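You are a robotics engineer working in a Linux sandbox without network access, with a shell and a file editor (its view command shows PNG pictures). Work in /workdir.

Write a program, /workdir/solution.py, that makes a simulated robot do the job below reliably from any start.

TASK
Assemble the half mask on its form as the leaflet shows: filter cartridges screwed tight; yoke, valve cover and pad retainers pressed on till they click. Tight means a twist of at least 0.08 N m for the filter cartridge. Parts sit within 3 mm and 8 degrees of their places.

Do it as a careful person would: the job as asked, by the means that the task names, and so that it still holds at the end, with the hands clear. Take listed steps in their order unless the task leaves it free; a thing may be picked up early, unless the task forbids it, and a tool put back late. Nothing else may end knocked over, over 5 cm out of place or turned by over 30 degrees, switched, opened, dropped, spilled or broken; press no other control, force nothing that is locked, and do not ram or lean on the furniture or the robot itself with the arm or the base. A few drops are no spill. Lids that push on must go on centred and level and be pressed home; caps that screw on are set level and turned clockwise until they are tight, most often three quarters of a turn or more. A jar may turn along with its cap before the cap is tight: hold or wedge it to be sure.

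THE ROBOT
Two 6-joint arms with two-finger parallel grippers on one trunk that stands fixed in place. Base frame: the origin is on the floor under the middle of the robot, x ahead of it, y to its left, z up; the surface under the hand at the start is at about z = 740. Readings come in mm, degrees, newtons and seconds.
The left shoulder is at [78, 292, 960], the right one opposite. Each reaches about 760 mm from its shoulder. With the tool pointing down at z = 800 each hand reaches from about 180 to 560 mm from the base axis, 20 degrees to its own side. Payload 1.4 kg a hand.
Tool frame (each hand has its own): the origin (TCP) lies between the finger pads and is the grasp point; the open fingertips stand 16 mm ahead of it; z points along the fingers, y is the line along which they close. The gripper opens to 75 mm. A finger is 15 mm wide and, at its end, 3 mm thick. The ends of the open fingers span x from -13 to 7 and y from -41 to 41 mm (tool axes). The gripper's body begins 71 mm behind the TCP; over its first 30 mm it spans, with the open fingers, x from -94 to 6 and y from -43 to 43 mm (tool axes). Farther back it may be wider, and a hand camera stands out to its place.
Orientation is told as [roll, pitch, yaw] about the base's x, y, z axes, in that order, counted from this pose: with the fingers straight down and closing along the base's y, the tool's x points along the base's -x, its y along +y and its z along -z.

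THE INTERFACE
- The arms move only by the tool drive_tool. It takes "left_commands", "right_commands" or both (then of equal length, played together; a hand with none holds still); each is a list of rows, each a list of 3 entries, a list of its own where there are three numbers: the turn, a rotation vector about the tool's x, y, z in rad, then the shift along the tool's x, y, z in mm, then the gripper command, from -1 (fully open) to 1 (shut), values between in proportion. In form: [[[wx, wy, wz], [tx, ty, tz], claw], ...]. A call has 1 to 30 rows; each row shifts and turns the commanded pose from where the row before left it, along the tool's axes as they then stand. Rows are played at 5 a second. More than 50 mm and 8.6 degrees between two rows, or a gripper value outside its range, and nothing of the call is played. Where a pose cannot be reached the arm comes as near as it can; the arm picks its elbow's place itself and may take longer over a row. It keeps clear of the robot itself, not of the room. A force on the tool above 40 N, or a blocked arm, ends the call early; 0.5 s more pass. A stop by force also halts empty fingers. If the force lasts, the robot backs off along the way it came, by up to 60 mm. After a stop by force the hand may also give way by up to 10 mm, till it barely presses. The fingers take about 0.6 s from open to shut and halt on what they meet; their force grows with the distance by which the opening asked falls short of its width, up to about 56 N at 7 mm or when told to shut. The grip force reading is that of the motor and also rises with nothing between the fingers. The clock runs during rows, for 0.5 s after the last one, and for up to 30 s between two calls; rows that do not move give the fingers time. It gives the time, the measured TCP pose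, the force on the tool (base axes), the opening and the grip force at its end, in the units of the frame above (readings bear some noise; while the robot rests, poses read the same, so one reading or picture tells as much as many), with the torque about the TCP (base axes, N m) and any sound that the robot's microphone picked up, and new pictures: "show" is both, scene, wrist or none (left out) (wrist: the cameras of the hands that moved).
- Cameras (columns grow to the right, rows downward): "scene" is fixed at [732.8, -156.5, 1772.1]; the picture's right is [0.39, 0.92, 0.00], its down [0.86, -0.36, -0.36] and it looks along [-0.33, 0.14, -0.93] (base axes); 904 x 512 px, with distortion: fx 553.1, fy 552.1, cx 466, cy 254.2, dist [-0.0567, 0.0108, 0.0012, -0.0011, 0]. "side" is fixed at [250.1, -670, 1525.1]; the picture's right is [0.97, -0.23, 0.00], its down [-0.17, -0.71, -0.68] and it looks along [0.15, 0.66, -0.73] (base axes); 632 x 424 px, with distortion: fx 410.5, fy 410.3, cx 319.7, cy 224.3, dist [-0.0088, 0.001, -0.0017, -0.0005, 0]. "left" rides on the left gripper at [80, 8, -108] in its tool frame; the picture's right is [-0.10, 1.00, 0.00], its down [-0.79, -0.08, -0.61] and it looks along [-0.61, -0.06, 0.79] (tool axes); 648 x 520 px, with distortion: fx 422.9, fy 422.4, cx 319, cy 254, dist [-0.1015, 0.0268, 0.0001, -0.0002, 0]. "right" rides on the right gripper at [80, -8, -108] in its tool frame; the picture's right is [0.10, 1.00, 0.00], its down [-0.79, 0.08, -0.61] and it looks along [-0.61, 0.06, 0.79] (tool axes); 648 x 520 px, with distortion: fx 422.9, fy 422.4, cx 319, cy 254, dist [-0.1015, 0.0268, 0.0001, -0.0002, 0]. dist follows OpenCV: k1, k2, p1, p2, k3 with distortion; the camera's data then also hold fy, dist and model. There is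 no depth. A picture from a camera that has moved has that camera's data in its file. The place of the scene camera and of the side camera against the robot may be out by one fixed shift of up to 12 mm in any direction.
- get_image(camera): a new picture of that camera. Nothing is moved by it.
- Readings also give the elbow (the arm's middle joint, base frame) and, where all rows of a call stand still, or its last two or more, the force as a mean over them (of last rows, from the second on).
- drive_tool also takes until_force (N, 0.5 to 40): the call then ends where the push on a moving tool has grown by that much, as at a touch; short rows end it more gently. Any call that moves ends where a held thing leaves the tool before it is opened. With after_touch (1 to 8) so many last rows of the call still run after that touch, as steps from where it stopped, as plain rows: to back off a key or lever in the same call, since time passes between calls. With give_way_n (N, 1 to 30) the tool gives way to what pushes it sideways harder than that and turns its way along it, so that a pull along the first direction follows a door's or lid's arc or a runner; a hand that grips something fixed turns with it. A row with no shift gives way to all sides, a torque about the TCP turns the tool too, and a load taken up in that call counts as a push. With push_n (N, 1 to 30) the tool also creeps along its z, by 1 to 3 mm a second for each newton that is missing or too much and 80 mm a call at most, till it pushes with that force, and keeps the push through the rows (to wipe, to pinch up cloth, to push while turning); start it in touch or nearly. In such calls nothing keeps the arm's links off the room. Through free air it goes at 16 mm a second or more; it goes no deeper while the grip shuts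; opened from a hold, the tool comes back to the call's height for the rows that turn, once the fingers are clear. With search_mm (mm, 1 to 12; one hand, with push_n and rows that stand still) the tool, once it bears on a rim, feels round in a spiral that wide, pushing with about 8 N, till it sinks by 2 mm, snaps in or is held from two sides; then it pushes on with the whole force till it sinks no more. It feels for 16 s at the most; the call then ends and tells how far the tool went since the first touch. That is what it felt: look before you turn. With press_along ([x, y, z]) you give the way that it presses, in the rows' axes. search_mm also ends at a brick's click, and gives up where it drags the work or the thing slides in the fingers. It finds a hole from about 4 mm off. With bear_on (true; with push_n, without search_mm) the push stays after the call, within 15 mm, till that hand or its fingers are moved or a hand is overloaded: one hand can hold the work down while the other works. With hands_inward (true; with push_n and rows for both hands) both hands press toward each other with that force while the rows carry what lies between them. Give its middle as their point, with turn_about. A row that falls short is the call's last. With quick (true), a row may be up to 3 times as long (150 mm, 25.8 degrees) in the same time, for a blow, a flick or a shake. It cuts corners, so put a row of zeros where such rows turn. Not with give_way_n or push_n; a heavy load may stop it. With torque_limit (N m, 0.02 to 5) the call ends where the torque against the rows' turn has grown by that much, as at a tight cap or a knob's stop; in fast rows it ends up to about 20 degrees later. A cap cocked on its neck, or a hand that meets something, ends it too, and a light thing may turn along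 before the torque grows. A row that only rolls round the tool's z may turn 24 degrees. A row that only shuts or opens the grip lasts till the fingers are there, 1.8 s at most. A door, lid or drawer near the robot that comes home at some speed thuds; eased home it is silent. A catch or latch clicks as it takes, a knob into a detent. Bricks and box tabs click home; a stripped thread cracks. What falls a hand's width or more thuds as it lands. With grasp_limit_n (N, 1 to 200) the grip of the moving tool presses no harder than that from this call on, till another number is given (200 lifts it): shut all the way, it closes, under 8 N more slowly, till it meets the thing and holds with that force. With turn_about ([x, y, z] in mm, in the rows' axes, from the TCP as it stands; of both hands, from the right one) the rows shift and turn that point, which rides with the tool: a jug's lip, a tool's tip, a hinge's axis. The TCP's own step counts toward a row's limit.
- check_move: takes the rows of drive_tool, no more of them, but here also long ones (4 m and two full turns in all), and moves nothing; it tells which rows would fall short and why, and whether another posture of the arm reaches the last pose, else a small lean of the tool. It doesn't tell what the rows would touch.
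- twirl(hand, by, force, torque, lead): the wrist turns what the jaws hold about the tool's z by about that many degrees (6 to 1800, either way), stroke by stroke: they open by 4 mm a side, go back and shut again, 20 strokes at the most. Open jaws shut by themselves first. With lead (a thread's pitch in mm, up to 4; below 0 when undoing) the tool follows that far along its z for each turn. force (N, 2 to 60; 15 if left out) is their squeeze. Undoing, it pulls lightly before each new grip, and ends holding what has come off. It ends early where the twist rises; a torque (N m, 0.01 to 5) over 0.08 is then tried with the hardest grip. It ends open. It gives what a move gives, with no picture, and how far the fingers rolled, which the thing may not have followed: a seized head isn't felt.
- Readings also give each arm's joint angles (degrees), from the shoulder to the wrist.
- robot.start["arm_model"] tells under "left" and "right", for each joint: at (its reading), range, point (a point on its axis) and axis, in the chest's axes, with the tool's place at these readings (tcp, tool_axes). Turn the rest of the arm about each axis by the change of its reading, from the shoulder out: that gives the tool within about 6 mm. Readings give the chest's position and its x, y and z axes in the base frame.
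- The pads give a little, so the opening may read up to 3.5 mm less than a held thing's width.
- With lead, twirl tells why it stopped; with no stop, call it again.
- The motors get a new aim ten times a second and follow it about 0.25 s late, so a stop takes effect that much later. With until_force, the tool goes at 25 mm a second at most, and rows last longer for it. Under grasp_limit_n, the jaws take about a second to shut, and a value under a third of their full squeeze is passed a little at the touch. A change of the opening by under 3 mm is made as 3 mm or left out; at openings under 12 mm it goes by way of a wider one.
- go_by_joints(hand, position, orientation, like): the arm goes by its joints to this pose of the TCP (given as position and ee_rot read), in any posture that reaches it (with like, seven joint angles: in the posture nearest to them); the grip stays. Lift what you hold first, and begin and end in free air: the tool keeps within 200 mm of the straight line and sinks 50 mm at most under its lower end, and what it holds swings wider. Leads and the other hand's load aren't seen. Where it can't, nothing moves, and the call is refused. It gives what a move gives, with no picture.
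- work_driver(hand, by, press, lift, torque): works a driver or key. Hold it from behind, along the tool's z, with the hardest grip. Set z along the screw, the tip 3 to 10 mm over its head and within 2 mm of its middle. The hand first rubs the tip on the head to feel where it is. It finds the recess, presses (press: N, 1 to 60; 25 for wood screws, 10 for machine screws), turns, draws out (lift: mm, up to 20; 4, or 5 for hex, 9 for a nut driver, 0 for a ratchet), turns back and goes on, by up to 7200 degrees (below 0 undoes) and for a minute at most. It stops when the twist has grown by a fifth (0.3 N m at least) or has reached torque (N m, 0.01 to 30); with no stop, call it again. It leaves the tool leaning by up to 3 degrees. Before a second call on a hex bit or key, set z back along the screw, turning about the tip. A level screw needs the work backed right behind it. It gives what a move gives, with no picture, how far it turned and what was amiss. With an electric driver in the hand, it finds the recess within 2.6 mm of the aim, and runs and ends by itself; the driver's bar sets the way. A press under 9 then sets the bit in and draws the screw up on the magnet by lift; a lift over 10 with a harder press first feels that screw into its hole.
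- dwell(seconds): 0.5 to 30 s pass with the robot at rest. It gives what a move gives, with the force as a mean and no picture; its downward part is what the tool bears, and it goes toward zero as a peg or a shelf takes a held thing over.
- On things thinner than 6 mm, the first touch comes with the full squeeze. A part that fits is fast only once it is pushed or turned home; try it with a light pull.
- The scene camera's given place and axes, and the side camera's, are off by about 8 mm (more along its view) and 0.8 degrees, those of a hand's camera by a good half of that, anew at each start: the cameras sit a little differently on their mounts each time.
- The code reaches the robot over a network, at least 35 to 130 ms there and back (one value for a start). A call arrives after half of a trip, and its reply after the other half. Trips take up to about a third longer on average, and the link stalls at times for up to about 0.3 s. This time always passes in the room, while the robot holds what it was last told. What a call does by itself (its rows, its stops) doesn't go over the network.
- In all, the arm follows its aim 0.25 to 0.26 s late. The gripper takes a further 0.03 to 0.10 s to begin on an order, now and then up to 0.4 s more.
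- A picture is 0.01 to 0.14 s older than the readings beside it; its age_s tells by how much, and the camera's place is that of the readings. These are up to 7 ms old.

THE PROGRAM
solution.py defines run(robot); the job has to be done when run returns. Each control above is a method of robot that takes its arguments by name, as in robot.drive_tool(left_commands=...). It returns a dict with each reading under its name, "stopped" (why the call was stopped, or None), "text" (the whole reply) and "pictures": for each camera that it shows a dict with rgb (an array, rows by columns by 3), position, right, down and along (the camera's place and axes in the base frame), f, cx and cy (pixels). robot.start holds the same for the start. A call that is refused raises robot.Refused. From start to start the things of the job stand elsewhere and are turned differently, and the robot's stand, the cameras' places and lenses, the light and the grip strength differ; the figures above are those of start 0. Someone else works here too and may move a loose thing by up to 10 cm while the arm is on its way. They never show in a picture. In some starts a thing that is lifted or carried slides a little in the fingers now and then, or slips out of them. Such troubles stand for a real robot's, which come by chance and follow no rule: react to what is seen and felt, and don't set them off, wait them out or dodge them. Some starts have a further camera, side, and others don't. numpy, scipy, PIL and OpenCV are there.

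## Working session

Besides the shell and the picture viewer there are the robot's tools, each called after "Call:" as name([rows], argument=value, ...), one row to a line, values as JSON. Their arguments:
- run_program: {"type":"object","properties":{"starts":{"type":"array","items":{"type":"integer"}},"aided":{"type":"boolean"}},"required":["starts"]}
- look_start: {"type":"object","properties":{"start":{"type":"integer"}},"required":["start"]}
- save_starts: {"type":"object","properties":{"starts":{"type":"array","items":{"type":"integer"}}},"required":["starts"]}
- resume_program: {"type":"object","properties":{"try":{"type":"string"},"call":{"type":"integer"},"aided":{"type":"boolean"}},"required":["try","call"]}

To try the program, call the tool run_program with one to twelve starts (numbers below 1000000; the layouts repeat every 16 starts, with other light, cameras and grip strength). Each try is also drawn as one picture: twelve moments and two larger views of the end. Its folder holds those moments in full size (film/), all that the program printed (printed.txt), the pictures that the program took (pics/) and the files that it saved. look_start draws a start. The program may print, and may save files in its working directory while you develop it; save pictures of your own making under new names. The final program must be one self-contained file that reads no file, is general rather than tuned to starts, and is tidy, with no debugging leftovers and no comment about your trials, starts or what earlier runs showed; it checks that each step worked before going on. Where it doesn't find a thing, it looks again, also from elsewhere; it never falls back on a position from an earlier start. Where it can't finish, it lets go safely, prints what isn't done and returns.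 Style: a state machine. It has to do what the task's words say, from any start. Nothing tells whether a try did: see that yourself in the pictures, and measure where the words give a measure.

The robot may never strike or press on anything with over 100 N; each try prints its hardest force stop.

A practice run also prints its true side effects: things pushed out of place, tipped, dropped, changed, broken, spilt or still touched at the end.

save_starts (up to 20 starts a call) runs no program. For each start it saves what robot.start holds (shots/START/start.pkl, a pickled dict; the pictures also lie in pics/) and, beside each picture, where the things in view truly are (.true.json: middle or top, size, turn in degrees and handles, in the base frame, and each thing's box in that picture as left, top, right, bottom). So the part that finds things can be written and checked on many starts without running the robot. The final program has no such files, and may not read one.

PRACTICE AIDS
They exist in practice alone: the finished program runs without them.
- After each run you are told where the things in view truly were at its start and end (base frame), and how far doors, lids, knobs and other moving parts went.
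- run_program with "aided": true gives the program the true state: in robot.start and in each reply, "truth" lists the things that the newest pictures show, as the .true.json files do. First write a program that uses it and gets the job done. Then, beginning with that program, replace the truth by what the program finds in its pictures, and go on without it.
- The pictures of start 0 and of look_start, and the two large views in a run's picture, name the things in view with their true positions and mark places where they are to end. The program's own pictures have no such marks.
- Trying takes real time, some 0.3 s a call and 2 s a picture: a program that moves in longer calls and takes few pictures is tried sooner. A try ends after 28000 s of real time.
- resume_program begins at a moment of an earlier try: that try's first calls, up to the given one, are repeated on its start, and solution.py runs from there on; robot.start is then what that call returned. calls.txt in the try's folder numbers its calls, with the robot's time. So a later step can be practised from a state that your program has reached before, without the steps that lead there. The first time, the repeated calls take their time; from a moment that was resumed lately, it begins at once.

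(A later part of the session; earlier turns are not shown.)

```bash
cd /workdir/dev; cat src/s80_plan.py src/s55_things.py
```

```text
# ---------------------------------------------------------------- choosing grips and ways

class Seat:
    """Where a part belongs, in the frame of the thing that takes it (mm).

    `mouth` and `rest` are heights over the seat: where the two first meet, and where the part lies till it is fast.
    A press-on part is pushed with the fingertips `span` apart."""

    def __init__(self, kind, base, at, mouth, rest=0.0, yaw=0.0, within=0.7, span=None, screwed=False, leans=(0,)):
        self.kind, self.base, self.local, self.mouth, self.rest = kind, base, upright(at, yaw), mouth, rest
        self.within, self.span, self.screwed, self.leans = within, span, screwed, leans
        self.part, self.hold, self.pressed, self.done, self.troubles, self.rounds = None, None, False, False, 0, 0

    @property
    def place(self):
        return self.base.part.place @ self.local


WITHDRAWAL = 90.0  # how far a hand draws back after a hand-over
Carry = collections.namedtuple("Carry", "score arm grip width spot", defaults=(-99.0, None, None, 0.0, None))


def opening(width):
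    return min(75.0, width + 23)


def lean_cost(lean):
    """A part goes on best when it is level; at a steep lean it can wedge."""
    return 0.4 * np.abs(lean) + 2 * np.maximum(np.abs(lean) - 16, 0)


def grip_comforts(bench, arm, thing, place, without=(), leans=(0,)):
    """The comfort of each of a thing's grips with it at `place`, or rolled about its own x by one of the `leans`.
    Poses near those in which it could not be taken count less."""
    kind, scores = thing.kind, np.full(len(thing.kind.grips), -99.0)
    for width, lean in itertools.product(np.unique(kind.widths), leans):
        some = kind.widths == width
        poses = place @ pose(turn=rot(X * lean * DEG)) @ kind.grips[some]
        comforts = bench.comfort(arm, poses, opening(width), [thing, *without])
        scores[some] = np.maximum(scores[some], comforts - lean_cost(lean))
    for T in thing.bad_grips:
        steps = inv(T) @ place @ kind.grips
        cosines = (np.einsum("kii->k", steps[:, :3, :3]) - 1) / 2
        alike = (np.linalg.norm(steps[:, :3, 3], axis=1) < 25) & (cosines > np.cos(18 * DEG))
        scores[alike & (scores > 0)] *= 0.6
    return scores


def departures(bench, thing, place):
    """For each arm, the comfort of each grip on a thing that stands at a place."""
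    return {arm: grip_comforts(bench, arm, thing, place) for arm in bench.arms.values()}


def arrivals(bench, thing, goal, without=(), leans=(0,)):
    """For each arm and grip, the best comfort at a goal over the turns that make no difference to the part."""
    period, around, found = thing.kind.period, len(Kind.AROUND), {}
    for arm in bench.arms.values():
        comforts = np.max([grip_comforts(bench, arm, thing, goal @ upright((0, 0, 0), turn), without, leans)
                           for turn in np.arange(0, 360, period or 360)], 0)
        found[arm] = comforts if period else np.tile(comforts.reshape(around, -1).max(0), around)
    return found


def best_carry(kind, takes, gives, steepness):
    """The best arm and grip from each arm's comforts at both ends. Tilts that hide a seat cost by `steepness`."""
    best, beyond = Carry(), kind.tilts - np.clip(kind.tilts, 0, 30)
    for arm in takes:
        take, give = takes[arm], gives[arm]
        score = np.minimum(take, give) + 0.25 * (take + give) - kind.costs
        score -= 0.12 * np.abs(kind.tilts - 12) + steepness * beyond ** 2
        score[np.minimum(take, give) < 0] = -99
        best = better(best, Carry(score.max(), arm, kind.grips[score.argmax()], kind.widths[score.argmax()]))
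    return best


def free_spots(bench, thing, near):
    """Places on the bare table with room for a thing, the handiest first."""
    x, y = np.mgrid[280:481:25, -330:331:30].reshape(2, -1)
    gaps = level_gaps(np.c_[x, y], bench.lumps([thing]), thing.kind.radius)
    cells = (np.c_[x, y] - Survey.GRID[0, 0]).T / Survey.STEP
    bare = ndimage.map_coordinates(bench.openness, cells, order=1) - thing.kind.radius
    handy = np.minimum(gaps, 55) - 100 * (bare < 5) - 0.08 * np.hypot(x - near[0], y - near[1])
    handy -= 0.12 * np.abs(x - 380) + 0.1 * np.maximum(np.abs(y) - 120, 0)
    spots = []
    for k in np.argsort(-handy):
        if gaps[k] > 14 and all(np.hypot(x[k] - a, y[k] - b) > 70 for a, b, _ in spots):
            spots.append((x[k], y[k], bench.room.table))
    return spots


def plan_carry(bench, thing, seat):
    """The carry that brings a thing to its seat, or else to a spot on the table from which it will go there well."""
    kind, takes = thing.kind, departures(bench, thing, thing.place)
    gives = arrivals(bench, thing, seat.place, [seat.base.part], seat.leans)
    best, ideal = best_carry(kind, takes, gives, 0.04), best_carry(kind, gives, gives, 0.04).score
    if max(take.max() for take in takes.values()) < 0:
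        return best
    period = max(kind.period, 1)
    for at, yaw in itertools.product(free_spots(bench, thing, seat.place[:2, 3])[:5], np.arange(0, period, 30)):
        if best.score > min(12, ideal - 5.5):
            break
        spot = upright(at, yaw_of(seat.place) + wrap(yaw * 7 % period))
        onward = best_carry(kind, departures(bench, thing, spot), gives, 0.04)
        if onward.score - 5 > best.score:
            first = best_carry(kind, takes, arrivals(bench, thing, spot), 0.0)
            best = better(best, first._replace(score=min(first.score + 6, onward.score - 5), spot=spot))
    return best


def plan_clearing(bench, thing):
    """The carry that brings a thing to any handy spot on the table."""
    takes, best = departures(bench, thing, thing.place), Carry()
    for spot in map(upright, free_spots(bench, thing, thing.place[:2, 3])[:3]):
        best = better(best, best_carry(thing.kind, takes, arrivals(bench, thing, spot), 0.0)._replace(spot=spot))
    return best


def plan_rescue(bench, thing):
    """The carry for a stray part: the fingers close across its axis, and come as nearly from its top as they can.
    The facepiece is taken by its own holds however it leans."""
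    kind, place, best = thing.kind, thing.place, Carry()
    deeper = 0.15 * kind.widths[0] * np.sin(min(lean_of(place), 90) * DEG)
    for arm, short in itertools.product((arm for arm in bench.arms.values() if not arm.load), (0, 0.14, 0.28)):
        foot = apply(place, kind.middle) - kind.middle + Z * (short * kind.height - deeper)
        level = place if kind in (FACEPIECE, BOWL) else upright(foot, yaw_of(place) * bool(kind.period))
        grips, comforts = inv(place) @ level @ kind.grips, grip_comforts(bench, arm, thing, level)
        askew, tilts = np.abs(grips[:, 2, 1]), np.arctan2(-grips[:, 2, 0], -grips[:, 2, 2]) / DEG
        score = np.minimum(comforts, 12) - 40 * (askew + short) - kind.costs
        score -= 0.4 * np.maximum(np.abs(tilts - 10) - 30, 0) + 0.05 * np.abs(kind.tilts - 12)
        score[(comforts < 0) | (askew > 0.6)] = -99
        best = better(best, Carry(score.max(), arm, grips[score.argmax()], kind.widths[score.argmax()]))
    return best


def plan_handover(bench, arm):
    """The pose in which a hand, lying level and rolled over, holds the overturned facepiece out to the other."""
    side = SIDE[arm.hand]
    axes = [leaning(-side * azimuth, tilt) @ rot(Z * roll * DEG)
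            for azimuth in range(30, 121, 10) for tilt in range(70, 111, 5) for roll in range(130, 231, 10)]
    places = itertools.product((340, 400, 460), (0, 60 * side), bench.room.table + np.array([135, 170]))
    poses = np.array([pose(at, R) for at in places for R in axes])
    poses = poses[np.minimum(arm.slack(poses), arm.slack(poses @ pose(-WITHDRAWAL * Z))) > 5]
    for T in sorted(poses, key=lambda T: lean_of(T @ arm.in_hand @ OVERTURN)):
        if bench.room_for(arm, T[None], 30, load=arm.load_points())[0] > 15 and bench.way(arm, T) is not None:
            return T
    raise Trouble("there is no room to hand the facepiece over")


def plan_stance(bench, arm, goal, without, leans=(0,), any_turn=False, about=X):
    """How the held part is best turned and rolled as it comes down on a goal; None if the hand cannot get it there."""
    kind = arm.load.kind
    turns = np.arange(0, 360, 5 if any_turn or not kind.period else kind.period)
    stances = np.array([upright((0, 0, 0), turn) @ pose(turn=rot(about * lean * DEG))
                        for lean in leans for turn in turns])
    comforts = bench.comfort(arm, goal @ stances @ inv(arm.in_hand), arm.width + 10, without)
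    scores = comforts - np.repeat(lean_cost(leans), len(turns))
    return stances[scores.argmax()] if comforts.max() > 0 else None


def plan_rest(bench, arm, spot):
    """The pose in which the held part is let go at a spot: on the table, else just over it, else leaning."""
    about, rim = arm.in_hand[1, :3], np.vstack([data[:, 0] for data, *_ in arm.load.kind.shape.edges])
    options = [(height, 0, any_turn) for height in (0, 3, 6, 10) for any_turn in (False, True)]
    options += [(2 - min((rim @ rot(about * lean * DEG)[2]).min(), 0), lean, True)
                for size in range(8, 140, 8) for lean in (-size, size)]
    for height, lean, any_turn in options:
        stance = plan_stance(bench, arm, raised(spot, height), [], (lean,), any_turn, about)
        if stance is not None:
            return raised(spot, height) @ stance
    return None


def plan_spot(bench, arm):
    """A spot on the table where the held part can be set down, as upright as may be."""
    rests = {at: plan_rest(bench, arm, upright(at)) for at in free_spots(bench, arm.load, arm.tool[:2, 3])}
    leans = {at: lean_of(rest) + 2 * rank for rank, (at, rest) in enumerate(rests.items()) if rest is not None}
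    if not leans:
        raise Trouble(f"there is no room for the {arm.load.kind.name}")
    return upright(min(leans, key=leans.get))


def plan_drag(bench, thing):
    """The arm, the tool's pose with the shut fingertips just behind a thing, and the shift that draws it in.
    The yoke is drawn by its nearer end, which also swings it round. A thing on the mask is pushed off it.
    Gives None if no fingertip gets behind it."""
    kind, middle, options = thing.kind, apply(thing.place, thing.kind.middle), []
    middle[2] = middle[2] - 4 if middle[2] > bench.room.table + 45 else bench.room.table
    lumps, shares = bench.lumps([thing]), np.linspace(0, 1, 8)[:, None]
    lumps = lumps[lumps[:, 6] > middle[2]]
    for arm, angle, length in itertools.product(bench.arms.values(), np.arange(0, 360, 20), (45, 75)):
        way = rot(Z * angle * DEG)[:, 0]
        track = middle + shares * length * way
        gaps = level_gaps(track, lumps, kind.radius)
        if gaps.min() > min(gaps[0] - 2, 5):
            reach = np.hypot(*(track[-1] - waist(arm.hand))[:2])
            options.append((0.3 * min(gaps[-1], 30) - 0.15 * abs(reach - 400), arm, way, length))
    leans = np.array(list(itertools.product((-20, 0, 20), range(5, 66, 3), range(-60, 61, 30))))
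    for _, arm, way, length in sorted(options, key=lambda option: -option[0])[:14]:
        out, lengthwise = middle - waist(arm.hand), thing.place[:3, 0]
        nearer_end = middle - 25 * np.copysign(1, lengthwise @ out) * lengthwise
        anchor, half = (nearer_end, 10) if kind is YOKE else (middle, kind.radius)
        axes = [leaning(bearing_of(out) + turn, tilt) @ rot(Z * roll * DEG) for turn, tilt, roll in leans]
        for behind in np.arange(7, 45, 6):
            poses = np.array([pose(anchor - (half + behind) * way + 4 * Z - R @ TIP, R) for R in axes])
            scores = bench.comfort(arm, poses, 0, rise=20) - np.abs(leans) @ (0.1, 0.15, 0.1)
            T, shift = poses[scores.argmax()], (behind + length) * way
            stroke = np.array([moved(T, step) for step in shares * shift])
            if scores.max() > -90 and bench.comfort(arm, stroke, 0, [thing], rise=20).min() > 0:
                return arm, T, shift
    return None


def plan_push(bench, point, span, without, facing=None):
    """The arm and the tool's axes for pushing down on a point: upright, and near the azimuth `facing` if given."""
    best = (-np.inf, None, None)
    for arm in bench.arms.values():
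        bearing = bearing_of(point - waist(arm.hand))
        azimuths = bearing + np.arange(-40, 41, 5)
        for tilt in np.arange(4, 50, 2):
            poses = np.array([pose(point - R @ TIP, R) for R in (leaning(azimuth, tilt) for azimuth in azimuths)])
            comforts = bench.comfort(arm, poses, span, without, rise=20)
            scores = np.minimum(comforts, 11) - 0.8 * tilt - 0.08 * np.abs(azimuths - bearing)
            if facing is not None:
                scores -= 0.6 * np.maximum(np.abs(wrap(azimuths - facing)) - 12, 0)
            best = better(best, (scores.max(), arm, poses[scores.argmax(), :3, :3]))
    if best[0] < -90:
        raise Trouble("no hand can push there")
    return best[1:]


def plan_strokes(bench, thing):
    """The arm, the tilt and the arc of azimuths (first, last) over which a cartridge is turned at one grip."""
    azimuths, best = np.arange(-120, 120, 3.0), (0, None)
    for arm, tilt in itertools.product(bench.arms.values(), np.arange(10, 46, 5)):
        poses = np.array([pose(thing.place[:3, 3]) @ thing.kind.grip(0, 0, azimuth, tilt) for azimuth in azimuths])
        arcs, count = ndimage.label(bench.comfort(arm, poses, 68, [thing], rise=10) > 7)
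        for arc in (azimuths[arcs == k + 1] for k in range(count)):
            half = min(np.ptp(arc), 96) / 2
            best = better(best, (2 * half - 0.6 * tilt, arm, tilt, arc.mean() + half, arc.mean() - half))
    if best[1] is None:
        raise Trouble("no hand can turn it")
    return best[1:]


# ---------------------------------------------------------------- things, grips and obstacles

def raised(T, height):
    return moved(T, Z * height)


def leaning(azimuth, tilt):
    """Tool axes that point `tilt` degrees off the vertical toward `azimuth` and close level."""
    return rot(Z * azimuth * DEG) @ rot(-Y * tilt * DEG) @ DOWN


class Kind:
    """A sort of part. `holds` are (x, y, width, azimuths, cost); the fingertips go `level` mm over its foot."""

    TILTS = np.r_[np.arange(-25, 45, 3.0), np.arange(46.5, 52, 1.5), np.arange(52, 61.0)]
    AROUND = np.arange(-180, 180, 5.0)

    def __init__(self, name, shape, radius, height, width=0.0, level=0.0, ledge=0.0, squeeze=20.0, period=0.0,
                 softness=0.0, weight=0.0, holds=None, lumps=None):
        self.name, self.shape, self.radius, self.height, self.ledge = name, shape, radius, height, ledge
        self.level, self.squeeze, self.period, self.softness, self.weight = level, squeeze, period, softness, weight
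        self.lumps, self.middle = np.array(lumps or [(0, 0, 0, 0, radius, height)], float), Z * height / 2
        self.grips, self.tilts, self.widths, self.costs = map(np.array, zip(*[
            (self.grip(x, y, azimuth, tilt, span), tilt, span, cost(azimuth, tilt) + 0.4 * max(tilt - 45, 0))
            for x, y, span, azimuths, cost in holds or [(0, 0, width, self.AROUND, lambda *_: 0)]
            for azimuth in azimuths for tilt in self.TILTS]))

    def grip(self, x, y, azimuth, tilt, width=0.0):
        """The tool's pose in the part's frame, with the fingers' lowest corner just short of (x, y).
        The flattest grips, which serve to reach far, take the part higher up and nearer to the robot."""
        R, stretch = leaning(azimuth, tilt), np.clip((tilt - 45) / 8, 0, 1)
        corner = TIP if tilt >= 0 else TIP - 13.4 * X
        short = np.clip((45 - tilt) / 10, 0, 5) + 0.06 * width * stretch if tilt >= 0 else -4.0
        level = self.level + stretch * max(0.72 * self.height - 2.5 - self.level, 0)
        return pose((x, y, level) - R @ corner - short * rot(Z * azimuth * DEG)[:, 0], R)

    def tumbles(self, middle):
        """Poses in which this part may have come to lie about a point. Only the round ones are thought to overturn."""
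        for lean in (0, 20) if self.period else np.linspace(0, 180, 9):
            for azimuth in np.linspace(0, 2 * np.pi, max(1, round(14 * np.sin(lean * DEG))), endpoint=False):
                for yaw in np.arange(0, max(self.period, 1), 20):
                    R = rot(rot(Z * azimuth)[:, 0] * lean * DEG) @ rot(Z * yaw * DEG)
                    yield pose(middle - R @ self.middle, R)

    def lumps_at(self, T):
        """Rounded boxes that stand for this part at a pose: x, y, yaw, half length, half width, radius, top."""
        middles = apply(T, np.c_[self.lumps[:, :2], self.lumps[:, 5]])
        return np.c_[middles[:, :2], np.full(len(middles), yaw_of(T)), self.lumps[:, 2:5], middles[:, 2]]


def port_hold(x, y):
    """Fingers on a port bear the facepiece best where they close along the line to its middle."""
    return x, y, 30.7, Kind.AROUND, lambda azimuth, _: 10 * abs(np.cos(np.arctan2(y, x) - azimuth * DEG)) ** 2


def rim_holds():
    """Fingers astride the rim of the overturned facepiece. The flatter they come, the farther they can turn it."""
    rim = egg(64.2, 54.2)[::2]
    return [(*at, 6, (bearing_of(way), bearing_of(-way)), lambda _, tilt: 0.9 * (60 - tilt))
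            for at, way in zip(rim, np.roll(rim, -1, 0) - np.roll(rim, 1, 0))]


FORM = Kind("form", form_shape(), 128, 46, period=360,
            lumps=[(0, 0, *PLATE[:2], 0, 10), (-8, 0, 0, 0, 54, 46), (20, 0, 0, 0, 42, 46)])
LEAFLET = Kind("leaflet", leaflet_shape(), 220, 260, period=360,
               lumps=[(12 * k + 80, 0, 80, 212, 0, 21.7 * (k + 1)) for k in range(12)])
FACEPIECE = Kind("facepiece", facepiece_shape(), 67, 67, level=63, ledge=7, squeeze=45, period=360, weight=0.7,
                 holds=[port_hold(*at) for at in PORTS.values()],
                 lumps=[(-8, 0, 0, 0, 60, 42), (20, 0, 0, 0, 47, 42), (-8, 0, 0, 0, 50, 56), (18, 0, 0, 0, 40, 56)]
                 + [(*LUG, 3.3, 7.7, 0, 62)]
                 + [(*at, 0, 0, radius, top) for at in PORTS.values() for radius, top in ((19, 58.6), (15.4, 67))])
BOWL = Kind("facepiece", bowl_shape(), 67, 66.4, level=52, squeeze=45, period=360, weight=0.7, holds=rim_holds(),
            lumps=[(-8, 0, 0, 0, 60, 66.4), (20, 0, 0, 0, 47, 66.4)])
YOKE = Kind("yoke", yoke_shape(), 47, 12, level=3.5, squeeze=35, period=180, lumps=[(0, 0, 46, 10, 0, 12)],
            holds=[(x * end, 0, width, (90 + 90 * end,), lambda *_, cost=cost: cost)
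                   for end in (-1, 1) for x, width, cost in ((0, 14.7, 0), (24, 11.5, 4), (41, 19.8, 9))])
OUTLET = Kind("outlet valve", valve_shape("orange"), 10.5, 16, width=9, level=8, squeeze=20, softness=0.25)
INLET = Kind("inlet valve", valve_shape("yellow"), 10.5, 16, width=9, level=8, squeeze=20, softness=0.25)
COVER = Kind("valve cover", can_shape(18.9, 24.85, 0.1, "dark", (15.34,)), 19, 25, width=38, level=11, squeeze=25)
CARTRIDGE = Kind("cartridge", cartridge_shape(), 29, 36, width=57.5, level=20, squeeze=25, weight=0.5)
PAD = Kind("dust pad", can_shape(22, 9.8, 0.4, "any"), 22, 10, width=44, level=6.3, squeeze=8, softness=0.35)
RETAINER = Kind("retainer", can_shape(29.5, 13.4, 0.2, "blue", (26.25, 13.7, 12.0)), 29.5, 13.5,
                width=59, level=4, squeeze=20)


class Thing:
    """One part: where it stands, and whether it is missing, loose, held, fixed, or stray (lying anyhow)."""

    def __init__(self, kind, room):
        self.kind, self.room, self.slot, self.state, self.lean = kind, room, room.add(), "missing", np.eye(4)
        self.bad_grips = []

    def stands(self, T, doubt, lift=0.3, state="loose"):
        keyed = bool(self.kind.period)
        self.room.put(self.slot, T if keyed else pose(T[:3, 3]), (doubt, doubt, lift, 0.8 * doubt * keyed))
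        self.state, self.lean = state, inv(self.room.place(self.slot)) @ T if state == "stray" else np.eye(4)

    def loosen(self, doubt, lift=0.0):
        self.room.loosen(self.slot, (doubt, doubt, lift, 0.8 * doubt * bool(self.kind.period)))

    @property
    def place(self):
        return self.room.place(self.slot) @ self.lean

    @property
    def standing(self):
        return self.state in ("loose", "fixed")


def hand_points(hand, width):
    """Spheres (x, y, z, radius) on the hand's outside, in the tool frame."""
    points = []
    for side in (-1, 1):
        c = finger_corners(width, side)
        for a, b, n in ((4, 8, 10), (3, 2, 4), (2, 1, 4), (4, 5, 3), (5, 6, 8)):
            points += [(*p, 0) for p in np.linspace(c[a], c[b], n)]
        points += [(x, side * y, z, 3) for x in (4, -44, -91) for y, z in ((max(width / 2 + 22, 40), -65), (45, -98))]
    points += [(x, y, -68, 3) for x in (4, -91) for y in (-20, 0, 20)]
    points += [(-44, 0, z, radius) for z, radius in ((-125, 38), (-166, 38), (-225, 55))]
    points += [(x, 8 * SIDE[hand], -110, radius) for x, radius in ((20, 8), (40, 8), (60, 8), (82, 12))]
    return np.array(points, float)


def arm_balls(hand, q, width):
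    """Spheres that cover a whole arm, in the base frame."""
    T, axes, joints = chain(hand, q)
    links = [(*p, 62) for a, b in zip(joints[1:4], joints[2:5]) for p in np.linspace(a, b, 8)]
    motors = [(*joints[2], 100), (*joints[4], 90), (*joints[4] + 60 * SIDE[hand] * axes[4], 80)]
    return np.vstack([links, motors, carried(T, hand_points(hand, width)) + (0, 0, 0, 30)])


def clearances(points, lumps):
    """Distance from spheres (any leading shape, by 4) to the nearest of the lumps."""
    x, y, yaw, length, breadth, radius, top = lumps.T.astype(np.float32)
    points = points.astype(np.float32)
    dx, dy, cos, sin = points[..., :1] - x, points[..., 1:2] - y, np.cos(yaw * DEG), np.sin(yaw * DEG)
    along, across = np.abs(dx * cos + dy * sin) - length, np.abs(dy * cos - dx * sin) - breadth
    aside = np.hypot(np.maximum(along, 0), np.maximum(across, 0)) - radius
    above = points[..., 2:3] - top
    distance = np.where((aside > 0) & (above > 0), np.hypot(aside, above), np.maximum(aside, above))
    return distance.min(-1) - points[..., 3]


def level_gaps(places, lumps, radius=0.0):
    """Distance, seen from above, from circles round the places to the nearest of the lumps."""
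    flat = np.asarray(places, float)[..., :2]
    return clearances(np.concatenate([flat, np.broadcast_to((-1e3, radius), flat.shape)], -1), lumps)


def carried(poses, points):
    """Spheres given in the tool frame, at each of the tool's poses."""
    centres = points[:, :3] @ np.swapaxes(poses[..., :3, :3], -1, -2) + poses[..., None, :3, 3]
    return np.concatenate([centres, np.broadcast_to(points[:, 3:], centres.shape[:-1] + (1,))], -1)
```

```bash
cd /workdir/dev; cat src/s60_arm.py; cat dbg.py; cat cfg.py; cat drop.py drop2.py
```

```text
# ---------------------------------------------------------------- moving an arm

class Trouble(Exception):
    """A step did not work out."""


def eased(n):
    """n shares from just above 0 up to 1, slow at both ends."""
    t = np.arange(1, n + 1) / n
    return t - 0.6 * np.sin(2 * np.pi * t) / (2 * np.pi)


def between(A, B, share):
    return pose(A[:3, 3] + share * (B[:3, 3] - A[:3, 3]), A[:3, :3] @ rot(share * rotvec(A[:3, :3].T @ B[:3, :3])))


def apart(A, B):
    """Distance (mm) and angle (degrees) between two poses."""
    return np.linalg.norm(A[:3, 3] - B[:3, 3]), np.linalg.norm(rotvec(A[:3, :3].T @ B[:3, :3])) / DEG


def angles_of(T):
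    """A tool's roll, pitch and yaw, as the robot tells them."""
    return Rotation.from_matrix(T[:3, :3] @ DOWN.T).as_euler("xyz", degrees=True).tolist()


class Arm:
    """One arm, moved in true poses: joint offsets and friction are made up for here."""

    FRICTION = np.array([0.17, 0.33, 0.17, 0.2, 0.2, 0.2])
    MOST_BIAS = np.array([0.6 * DEG] * 3 + [3, 3, 5])

    def __init__(self, robot, readings, room, hand):
        self.robot, self.readings, self.room, self.hand = robot, readings, room, hand
        self.aim, self.aim_doubt, self.claw = self.read, self.doubt(2.0, 0.3), -1.0
        self.mount, self.views = inv(self.read) @ Picture(robot.start["pictures"][hand]).pose, 1
        self.eye, self.eye_doubt = self.mount, spread(inv(self.mount), 0, 0, (3.5, 3.5, 7.5), 0.3)
        self.heard, self.drift, self.bias, self.settled = "", np.eye(4), np.zeros(6), 0
        self.load, self.held_width, self.shapes, self.in_hand, self.gripped = None, 0.0, [], np.eye(4), np.eye(4)

    def reading(self, name):
        return self.readings[f"{self.hand}_{name}"]

    @property
    def read(self):
        turn = Rotation.from_euler("xyz", self.reading("ee_rot"), degrees=True).as_matrix()
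        return pose(self.reading("position"), turn @ DOWN)

    @property
    def q(self):
        """The true joint angles."""
        q = joints_for(self.hand, self.read)
        return q + self.room.joint_error(self.hand, q)

    @property
    def tool(self):
        return chain(self.hand, self.q)[0]

    @property
    def width(self):
        return self.reading("grip_width")

    def slack(self, poses):
        """Degrees from the nearest joint limit at each true pose."""
        return slack(joints_for(self.hand, poses) - self.room.state[Map.OFFSETS[self.hand]])

    def call(self, control, **arguments):
        reply = getattr(self.robot, control)(**arguments)
        self.readings.update(reply)
        self.heard += reply.get("heard") or ""
        if self.load and (self.width < 0.6 * self.held_width or "left the tool" in (reply.get("stopped") or "")):
            thing, self.load, self.aim, self.aim_doubt = self.load, None, self.read, self.doubt(10.0, 2.0)
            thing.stands(self.tool @ self.in_hand, 50, state="missing")
            raise Trouble(f"the {thing.kind.name} slipped out of the fingers")
        return reply

    def play(self, aims, **options):
        """Send aims (in the motors' own terms) as rows; gives the reason of an early stop, if any."""
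        rows = []
        for aim in aims:
            distance, angle = apart(self.aim, aim)
            self.aim_doubt = self.aim_doubt + self.doubt(0.1 * np.sqrt(distance), 0.008 * np.sqrt(distance))
            count = int(max(distance / 48, angle / 8.3)) + 1
            for T in [between(self.aim, aim, (k + 1) / count) for k in range(count)]:
                step, self.aim = inv(self.aim) @ T, T
                rows.append([rotvec(step).tolist(), step[:3, 3].tolist(), float(self.claw)])
        for first in range(0, len(rows), 30):
            reply = self.call("drive_tool", **{self.hand + "_commands": rows[first:first + 30]}, **options)
            stop = reply["stopped"] or next((key for key in reply if "out of reach" in key), None)
            if stop:
                self.aim, self.aim_doubt = self.read, self.doubt(10.0, 2.0)
                return stop
        return None

    @staticmethod
    def doubt(shift, turn):
        return np.diag(np.repeat((turn * DEG, shift), 3) ** 2)

    def trim(self, q):
        """The motors' aim wanders off the sum of the rows: correct it by where the arm came to rest in free air."""
        T, axes, points = chain(self.hand, q)
        play = np.c_[axes, np.cross(axes, T[:3, 3] - points)].T * DEG * (0.1, 0.13, 0.15, 0.15, 0.15, 0.2)
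        weight = np.linalg.inv(self.aim_doubt + play @ play.T + self.doubt(0.45, 0.04))
        miss = difference(self.read, T)
        miss *= min(1.0, 6 / np.sqrt(miss @ weight @ miss + 1e-9))
        self.aim = stepped(self.aim, self.aim_doubt @ weight @ miss)
        self.aim_doubt = self.aim_doubt - self.aim_doubt @ weight @ self.aim_doubt

    def leads(self, q, force, point):
        """How far (degrees) the soft joints must be led for `point` (tool frame) to push with a force."""
        T, axes, points = chain(self.hand, q)
        return np.cross(axes, apply(T, point) - points) @ force / 1000 / STIFFNESS / DEG

    def bearing(self, q):
        """The joints' lead that bears the held thing's weight."""
        return self.leads(q, Z * self.load.kind.weight, self.in_hand[:3, 3]) if self.load else 0

    def motor_angles(self, q):
        return q - self.room.joint_error(self.hand, q - self.room.joint_error(self.hand, q))

    def motor_pose(self, angles):
        return chain(self.hand, np.clip(angles, LIMITS[:, 0] + 0.3, LIMITS[:, 1] - 0.3))[0]

    def follow(self, path, pushes=None, free=True, **options):
        """Follow true joint angles. Each joint is led by its friction while it turns, by the load, and by `pushes`.
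        In free air a last rocking of the aim, within the friction, brings each joint to its place from either side."""
        now, lead, aims = joints_for(self.hand, self.read), np.zeros(6), []
        for q, push in zip(path, np.zeros_like(path) if pushes is None else pushes):
            step = self.motor_angles(q) - now
            step[np.abs(step) < 0.02] = 0
            lead, now = np.where(step == 0, lead, np.sign(step) * self.FRICTION), now + step
            aims.append(now + lead + self.bearing(q) + push)
        aims += [now + self.bearing(q) + self.FRICTION * k for k in (1, 1, -1, -1, 0)] if free else [aims[-1]] * 2
        stop = self.play([self.motor_pose(aim) for aim in aims], **options)
        if free and stop:
            raise Trouble(f"the arm was stopped: {stop}")
        if free and slack(now) > 1:
            self.trim(now)
        return stop

    def go(self, way):
        """Follow a long way, after which the last picture's correction no longer holds."""
        self.drift, self.settled = np.eye(4), 0
        self.follow(way)

    def work(self, steps, point, **options):
        """Go through (pose, force) steps, one a row, with `point` (tool frame) pushing by that force."""
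        path = joints_for(self.hand, inv(self.drift) @ np.array([T for T, _ in steps]))
        if np.isnan(path).any():
            raise Trouble("a pose is out of reach")
        pushes = [self.leads(q, force, point) for q, (_, force) in zip(path, steps)]
        return self.follow(path, pushes, free=False, **options)

    def seen_tool(self):
        """The tool's pose as corrected by the latest picture."""
        return self.drift @ self.tool

    def load_points(self):
        """Spheres round the held thing, in the tool frame."""
        if not self.load:
            return np.zeros((0, 4))
        x, y, length, breadth, radius, top = self.load.kind.lumps[0]
        rings = [(x + (length + radius) * np.cos(a), y + (breadth + radius) * np.sin(a), z)
                 for a in np.arange(12) * np.pi / 6 for z in (0, top)]
        return np.c_[apply(self.in_hand, rings), np.zeros(24)]

    def line(self, start, end, speed):
        """Joint angles along the straight way between two poses, about `speed` mm a row apart."""
        distance, angle = apart(start, end)
        shares = eased(int(max(distance, 6 * angle) / speed * 1.3) + 1)
        return joints_for(self.hand, np.array([between(start, end, share) for share in shares]))

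    def move(self, T, speed=15.0, **options):
        path = self.line(self.tool, inv(self.drift) @ T, speed)
        if np.isnan(path).any():
            raise Trouble("a pose is out of reach")
        return self.follow(path, **options)

    def jump(self, T):
        """A short move in free air, given to the joints as an absolute aim, so that no errors of rows add up."""
        q = joints_for(self.hand, inv(self.drift) @ T)
        if np.isnan(q).any():
            raise Trouble("a pose is out of reach")
        wanted = self.motor_angles(q)
        lead = np.tanh((wanted - joints_for(self.hand, self.read)) / 0.3) * self.FRICTION
        aim = self.motor_pose(wanted + lead + self.bearing(q))
        sent = stepped(aim, self.bias)
        try:
            reply = self.call("go_by_joints", hand=self.hand, position=sent[:3, 3].tolist(),
                              orientation=angles_of(sent), like=self.reading("joint angles"))
        except self.robot.Refused:
            return self.move(T, speed=4)
        if reply["stopped"] or apart(self.seen_tool(), T)[0] > 11:
            self.aim, self.aim_doubt, self.bias = self.read, self.doubt(10.0, 2.0), np.zeros(6)
            raise Trouble("something is in the hand's way")
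        self.aim, self.aim_doubt = aim, self.doubt(0.6, 0.1)

    def settle(self, T, point=TIP, within=0.6, level=1.5, tries=8):
        """Come to rest at a pose from a little above, and again, till `point` (tool frame) is near its place."""
        miss = self.seen_tool()[:3, 3] - T[:3, 3]
        if miss[2] > 10 and np.hypot(*miss[:2]) > 2.5:
            self.move(raised(T, miss[2]), speed=3)
        if miss[2] > 18:
            self.move(raised(T, 9), speed=7)
        for _ in range(tries):
            self.jump(raised(T, 5))
            self.jump(T)
            self.settled += 1
            bias = self.bias - difference(self.seen_tool(), T) / min(self.settled + 0.3, 4)
            self.bias = np.clip(bias, -self.MOST_BIAS, self.MOST_BIAS)
            miss = apply(self.seen_tool(), point) - apply(T, point)
            if np.hypot(*miss[:2]) < within and abs(miss[2]) < level or miss[2] < -7:
                return

    def grip(self, width, **options):
        """Set the opening (mm) without moving the arm."""
        self.claw = float(np.clip(1 - 2 * width / 75.5, -1, 1))
        for _ in range(3):
            if not self.play([self.aim] * 3, **options):
                break

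    def relax(self):
        """Set the aim right where the arm is, so that it neither presses nor creeps."""
        now = joints_for(self.hand, self.read)
        self.play([self.motor_pose(now + self.bearing(now))])

    def feel_for_seat(self):
        """Let the held part, which bears on a rim, feel round for its way down."""
        self.play([self.aim] * 3, push_n=6, search_mm=3, press_along=(-Z @ self.seen_tool()[:3, :3]).tolist())
        self.aim, self.aim_doubt = self.read, self.doubt(10.0, 2.0)
        self.jump(self.seen_tool())

    def take(self, thing, grip, width):
        """Shut the fingers on a thing that stands between them."""
        kind, in_hand = thing.kind, inv(self.seen_tool()) @ thing.place
        self.relax()
        self.grip(0, grasp_limit_n=kind.squeeze)
        widest = 2.3 * kind.radius if thing.state == "stray" else width
        if not max((1 - kind.softness) * width - 7.5, 2) < self.width < widest + 4:
            raise Trouble(f"the fingers met the {kind.name} badly, at {self.width:.0f} mm")
        in_hand[1, 3] = inv(grip)[1, 3]
        self.load, self.held_width, thing.state = thing, self.width, "held"
        self.in_hand = self.gripped = in_hand
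        shares = np.arange(1, 0.999 - kind.softness, -0.025)
        self.shapes = [kind.shape.squashed(in_hand[1, :3], share) for share in shares]

    def let_go(self, play):
        """Open by `play` mm more than the held thing's own width; fingers that jam inside a rim rise out of it."""
        width, self.load = min(self.width / (1 - self.load.kind.softness) + play, 75), None
        for _ in range(3):
            self.grip(width)
            if self.width > width - 4:
                return
            self.grip(self.width - 3.5)
            self.move(raised(self.seen_tool(), 2.5), speed=1.5, free=False)

    def view(self):
        """A new picture from this hand. Its camera's place is steadier than the pose reading, and replaces it."""
        picture = Picture(self.call("get_image", camera=self.hand)["pictures"][self.hand])
        self.views += 1
        self.mount = stepped(self.mount, difference(inv(self.read) @ picture.pose, self.mount) / self.views)
        read = picture.pose @ inv(self.mount)
        self.readings.update({self.hand + "_position": read[:3, 3], self.hand + "_ee_rot": angles_of(read)})
        picture.hand, picture.q = self.hand, joints_for(self.hand, read)
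        if self.width > 60 and np.trace(self.eye_doubt[3:, 3:]) > 0.02:
            self.find_eye(picture)
        picture.mask_hand(self.eye, self.width)
        return picture

    @property
    def eye_found(self):
        return np.trace(self.eye_doubt[3:, 3:]) < 9

    def find_eye(self, picture):
        """Place the camera on the hand by the open fingers' outline. At first it may be far out along its view."""
        shape, T = fingers_shape(self.hand, self.width), inv(self.eye)
        search, reaches, depths = (0, (4, 3), [0]) if self.eye_found else (56, (20, 12, 7, 4, 3), [0, -9, 9, -17, 17])
        fit = best_fit(Fit(picture, shape, T, self.eye_doubt, search, (), raised(T, far), reaches) for far in depths)
        if fit.score > 0.7:
            self.eye, self.eye_doubt = inv(fit.T), fit.covariance


# ---- debugging hooks (development only)
import pickle, time, io, traceback, os
np.set_printoptions(suppress=True, precision=2, linewidth=220)
DBG = dict(n=0, view=None, im=None, log=open('log.txt', 'w'), t0=time.time(), calls=0, t=0, truth=None, raw=None, step=0)
RESUME, STOP_AFTER = None, None
def log(*a):
    print(*a, file=DBG['log']); DBG['log'].flush()
def _flush():
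    if DBG['im'] is not None: cv2.imwrite('v%03d.jpg' % (DBG['n'] - 1), DBG['im'][::-1, ::-1, ::-1], [1, 80])
    DBG['im'] = None
_view = Arm.view
def view_(self):
    _flush(); v = _view(self); raw = DBG['raw']
    v.n = DBG['n']; DBG['n'] += 1; DBG['view'] = v
    DBG['im'] = cv2.resize((255 * (v.rgb / 255).clip(0, 1) ** .7).astype(np.uint8), None, fx=2, fy=2, interpolation=cv2.INTER_CUBIC)
    data = dict(raw['pictures'][self.hand]); rgb = data.pop('rgb')
    pickle.dump(dict(data=data, call=DBG['calls'], eye=self.eye, mount=self.mount, width=self.width, hand=self.hand, truth=raw.get('truth'), in_hand=self.in_hand, load=self.load and self.load.kind.name, tool=self.seen_tool(), gripped=self.gripped, room=(self.room.state.copy(), self.room.cover.astype(np.float32)),
                     things=[(t.kind.name, t.state) for t in DBG['job'].bench.things]), open('v%03d.pkl' % v.n, 'wb'))
    return v
Arm.view = view_
_fit = Fit.__init__
def fit_(self, picture, shape, *a, **k):
    _fit(self, picture, shape, *a, **k); DBG['fit'] = self
Fit.__init__ = fit_
def draw(f):
    if hasattr(f, 'hits') and DBG['im'] is not None:
        for q, h in zip(f.outline.pixels, f.hits):
            cv2.circle(DBG['im'], tuple(np.rint((q * 2 + .5) * 4).astype(int)), 4, (0, 255, 0) if h > .5 else (255, 0, 0), -1, cv2.LINE_AA, 2)
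def fs(r=None): f = r or DBG['fit']; draw(f); return 's %.2f n %d sur %.1f' % (f.score, f.count, getattr(f, 'surprise', 0))
_see = Bench.see
def see_(self, arm, view, thing, *a, **k):
    r = _see(self, arm, view, thing, *a, **k)
    log('    v%03d see' % view.n, thing.kind.name, 'OK' if r else 'FAIL', fs(), 'at', thing.place[:3, 3].round(1), '%.1f' % yaw_of(thing.place), 'drift', (arm.seen_tool()[:3, 3] - arm.tool[:3, 3]).round(1)); return r
Bench.see = see_
_sl = Bench.see_load
def sl_(self, arm, view, *a, **k):
    old = arm.in_hand.copy(); r = _sl(self, arm, view, *a, **k)
    log('    v%03d load' % view.n, arm.load.kind.name, 'OK' if r else 'FAIL', fs(r), 'moved', (arm.in_hand[:3, 3] - old[:3, 3]).round(1), (rotvec(arm.in_hand @ inv(old)) / DEG).round(1), 'w %.1f' % arm.width); return r
Bench.see_load = sl_
_jump = Arm.jump
def jump_(self, T):
    try: _jump(self, T)
    finally:
        d = (self.seen_tool() - T)[:3, 3]; DBG.setdefault('jumps', open('jumps.txt', 'w') if 'jumps' not in DBG else None)
        print(DBG['calls'], self.hand, self.settled, *T[:3, 3].round(1), *d.round(2), *self.bias[3:].round(2), *self.q.round(2), self.load.kind.weight if self.load else -1, file=DBG['jumps'], flush=True)
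        if np.abs(d).max() > 6: log('      jump miss', d.round(1), 'F', self.reading('force'))
Arm.jump = jump_
_settle = Arm.settle
def settle_(self, T, point=TIP, *a, **k):
    n = self.settled; r = _settle(self, T, point, *a, **k); log('      settle', self.settled - n, (apply(self.seen_tool(), point) - apply(T, point)).round(1)); return r
Arm.settle = settle_
def _moved(name):
    f = getattr(Arm, name)
    def g(self, *a, **k):
        T = self.read; r = f(self, *a, **k); d = (self.read - T)[:3, 3]
        if np.abs(d).max() > .7: log('      ' + name, np.round(a, 1), 'moved', d.round(1))
        return r
    setattr(Arm, name, g)
_moved('grip'); _moved('relax')
_work = Arm.work
def work_(self, steps, *a, **k):
    r = _work(self, steps, *a, **k); log('      work', len(steps), np.round(steps[-1][1], 1), 'F', self.reading('force'), 'T', self.reading('wrist_torque'), 'az %.0f' % yaw_of(self.tool @ pose(turn=DOWN)), r); return r
Arm.work = work_
_sight = Job.sight
def sight_(self, **k):
    E = _sight(self, **k); log('   sight', E[:3, 3], (rotvec(E) / DEG).round(1)); return E
Job.sight = sight_
_measure = Job.measure
def measure_(self, seat, *a):
    E = _measure(self, seat, *a); log('   measure', seat.kind.name, None if E is None else E[:3, 3]); return E
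Job.measure = measure_
_fa = Bench.fit_anyhow
def fa_(self, arm, view, thing, middle):
    r = _fa(self, arm, view, thing, middle); log('    v%03d anyhow' % view.n, middle.round(), '-> %.2f' % r[0], apply(r[1], thing.kind.middle).round(), 'lean %.0f' % lean_of(r[1]), '|', short(DBG['truth'])); return r
Bench.fit_anyhow = fa_
def short(T=None, near=None):
    T = T or DBG['truth'] or []
    return ' '.join('%s:%d,%d,%d/%d/%d' % (''.join(w[:3] for w in t['name'].split()), *t['centre'], t['yaw'], t['tilt']) for t in T if t['centre'][2] > 768 or t['tilt'] > 3)
class Counting:
    def __init__(self, robot): self.r = robot; self.start = robot.start; self.Refused = robot.Refused
    def __getattr__(self, name):
        f = getattr(self.r, name)
        def g(**k):
            try: r = f(**k)
            except self.Refused as e: log('  REFUSED', name, e); raise
            DBG['calls'] += 1; DBG['raw'] = r; DBG['t'] = r.get('t', DBG['t'])
            if r.get('pictures'): DBG['truth'] = r.get('truth')
            if r.get('stopped'): log('  t=%.0f c%d STOPPED' % (DBG['t'], DBG['calls']), r['stopped'])
            extra = {k: v for k, v in r.items() if k not in ('pictures', 'text', 'truth', 't', 'stopped', 'stops so far', 'taken') and not k.startswith(('left_', 'right_', 'chest', 'left joints', 'right joints'))}
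            if extra and (r.get('stopped') or list(extra) != DBG.get('extra') or 'heard' in extra): log('  t=%.0f c%d reply' % (DBG['t'], DBG['calls']), extra)
            DBG['extra'] = list(extra)
            return r
        return g
def _ids(robot):
    ids = {'robot': robot}
    for n, v in globals().items():
        if isinstance(v, Kind) or isinstance(v, type) and n in ('Job', 'Bench', 'Arm', 'Map', 'Thing', 'Seat', 'Carry', 'State'): ids[n] = v
    ids.update({'State.' + s.name: s for s in State}); return ids
def save(job):
    names = {id(v): n for n, v in _ids(job.robot).items()}
    class P(pickle.Pickler):
        def persistent_id(self, o): return 'none' if isinstance(o, Shape) else names.get(id(o))
    job.bench.arms['left'].readings.pop('pictures', None); job.bench.arms['left'].readings.pop('truth', None)
    mishaps = vars(job).pop('mishaps')
    try: P(open('state_%d.pkl' % DBG['calls'], 'wb')).dump((job, DBG['calls'], DBG['t']))
    finally: job.mishaps = mishaps
def restore(robot, path):
    ids = dict(_ids(robot), none=None)
    class U(pickle.Unpickler):
        def persistent_load(self, n): return ids[n]
    job, DBG['calls'], DBG['t'] = U(open(path, 'rb')).load()
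    robot.start = dict(pickle.load(open('/workdir/shots/0/start.pkl', 'rb'))); fresh = Job(robot)
    for o, f in [(job, fresh), (job.bench, fresh.bench), *zip(job.seats, fresh.seats), *zip(job.bench.arms.values(), fresh.bench.arms.values()), *zip(job.bench.things, fresh.bench.things)]:
        for k, v in vars(f).items():
            if k not in vars(o) or isinstance(o, Seat) and k in ('local', 'mouth', 'rest', 'within', 'span', 'leans'): setattr(o, k, v)
    if not job.bench.all(BOWL): job.bench.things.append(Thing(BOWL, job.bench.room))
    for a in job.bench.arms.values():
        if a.load: a.shapes = [a.load.kind.shape.squashed(a.in_hand[1, :3], share) for share in np.arange(1, 0.999 - a.load.kind.softness, -0.025)]
    return job
_print = print
def run(robot):
    global print
    def print(*a, **k):
        _print(*a, **k)
        if not k: log('!!', *a)
    robot = Counting(robot)
    job = DBG['job'] = restore(robot, RESUME) if RESUME else Job(robot)
    if RESUME and job.state is State.FETCH: job.state = State.CHOOSE
    while job.state is not State.END:
        save(job); seat = job.seat
        log('== c%d t%.0f wall %.0f cpu %.0f' % (DBG['calls'], DBG['t'], time.time() - DBG['t0'], time.process_time()), job.state.name, seat and seat.kind.name, job.arm and job.arm.hand, '|', short())
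        state = job.state
        try: job.step()
        except Exception: log(traceback.format_exc()); _flush(); raise
        _flush()
        if state is State.CHOOSE and job.state is State.FETCH:
            c, k = job.carry, job.thing.kind; log('  plan', k.name, job.thing.place[:2, 3], '%.1f' % c.score, c.arm.hand, 'tilt %.0f' % (np.arctan2(-c.grip[2, 0], -c.grip[2, 2]) / DEG), 'w', c.width, job.thing.state, '%.0f' % lean_of(job.thing.place), 'spot', None if c.spot is None else c.spot[:2, 3])
        if state is State.SURVEY: log('  things', ' | '.join('%s %s %d,%d' % (t.kind.name[:6], t.state[:3], *t.place[:2, 3]) for t in job.bench.things), 'clutter', len(job.bench.clutter or []))
        if state is State.CALIBRATE: log('  offsets', job.bench.room.state[:19], [a.eye[:3, 3] for a in job.bench.arms.values()])
        if STOP_AFTER and STOP_AFTER(job): break
    log('== end c%d t%.0f wall %.0f' % (DBG['calls'], DBG['t'], time.time() - DBG['t0']), 'done', sum(s.done for s in job.seats), 'troubles', [s.troubles for s in job.seats])
STOP_AFTER = lambda job: job.seat and job.seat.troubles > 8
DROPS = {}
_offer = Job.offer
def offer_(self):
    todo = DROPS.get(self.seats.index(self.seat))
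    if not todo: return _offer(self)
    lean, at, height = todo.pop(0); bench, arm = self.bench, self.arm; kind = arm.load.kind
    if at[0] < 150: at = apply(self.seats[0].place, (*at, 0))[:2]
    Rs = Rotation.random(30000, random_state=len(todo)).as_matrix(); leans = np.arccos((Rs @ arm.in_hand[:3, 2])[:, 2]) / DEG
    All = Rs; T = None
    for less, h in itertools.product((0, 10, 20, 30), range(height, 200, 20)):
        Rs = All[np.abs(leans - lean + less) < 5]
        poses = np.array([pose(np.r_[at, bench.room.table + h] - R @ apply(arm.in_hand, kind.middle), R) for R in Rs])
        ok = (bench.comfort(arm, poses, 75) > 6) & (np.abs(Rs[:, 2, 1]) < .7) & (Rs[:, 2, 2] < .5)
        for k in sorted(np.flatnonzero(ok), key=lambda k: apart(poses[k], arm.tool)[1])[:8]:
            way = bench.way(arm, poses[k])
            if way is not None: T = poses[k]; break
        if T is not None: break
    if T is None: log('no drop pose'); return _offer(self)
    arm.go(way); thing, arm.load = arm.load, None; arm.grip(75)
    log('DROPPED', kind.name, lean - less, at, h); self.seat.troubles = 0
    thing.stands(arm.tool @ arm.in_hand, 50, state='missing'); raise Trouble('dropped')
Job.offer = offer_
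_offer = Job.offer
RND = {}
def offer_(self):
    bench, arm, seat = self.bench, self.arm, self.seat
    if not RND:
        RND['r'] = r = np.random.default_rng(int(abs(sum(self.robot.start['left_position'])) * 1000)); RND['todo'] = set(r.choice([0, 0, 6, 6, 7, 7, 8, 9], 4, replace=False).tolist()); log('drops', RND['todo'])
    k = self.seats.index(seat)
    if k not in RND['todo']: return _offer(self)
    RND['todo'].discard(k); kind = arm.load.kind
    stance = plan_stance(bench, arm, seat.place, [seat.base.part], seat.leans)
    way = None if stance is None else bench.way(arm, raised(seat.place @ stance @ inv(arm.in_hand), seat.mouth + 20))
    if way is None: return _offer(self)
    n = int(np.clip(RND['r'].uniform(.1, .95) * len(way), 1, len(way) - 1))
    arm.go(way[:n]); at = arm.tool @ arm.in_hand
    thing, arm.load = arm.load, None; arm.claw = -1.0; arm.go(way[n:])
    log('DROPPED', kind.name, at[:3, 3].round())
    thing.stands(arm.tool @ arm.in_hand, 50, state='missing'); raise Trouble('dropped')
Job.offer = offer_
STOP_AFTER = lambda job: job.seat and job.seat.troubles > 6
```

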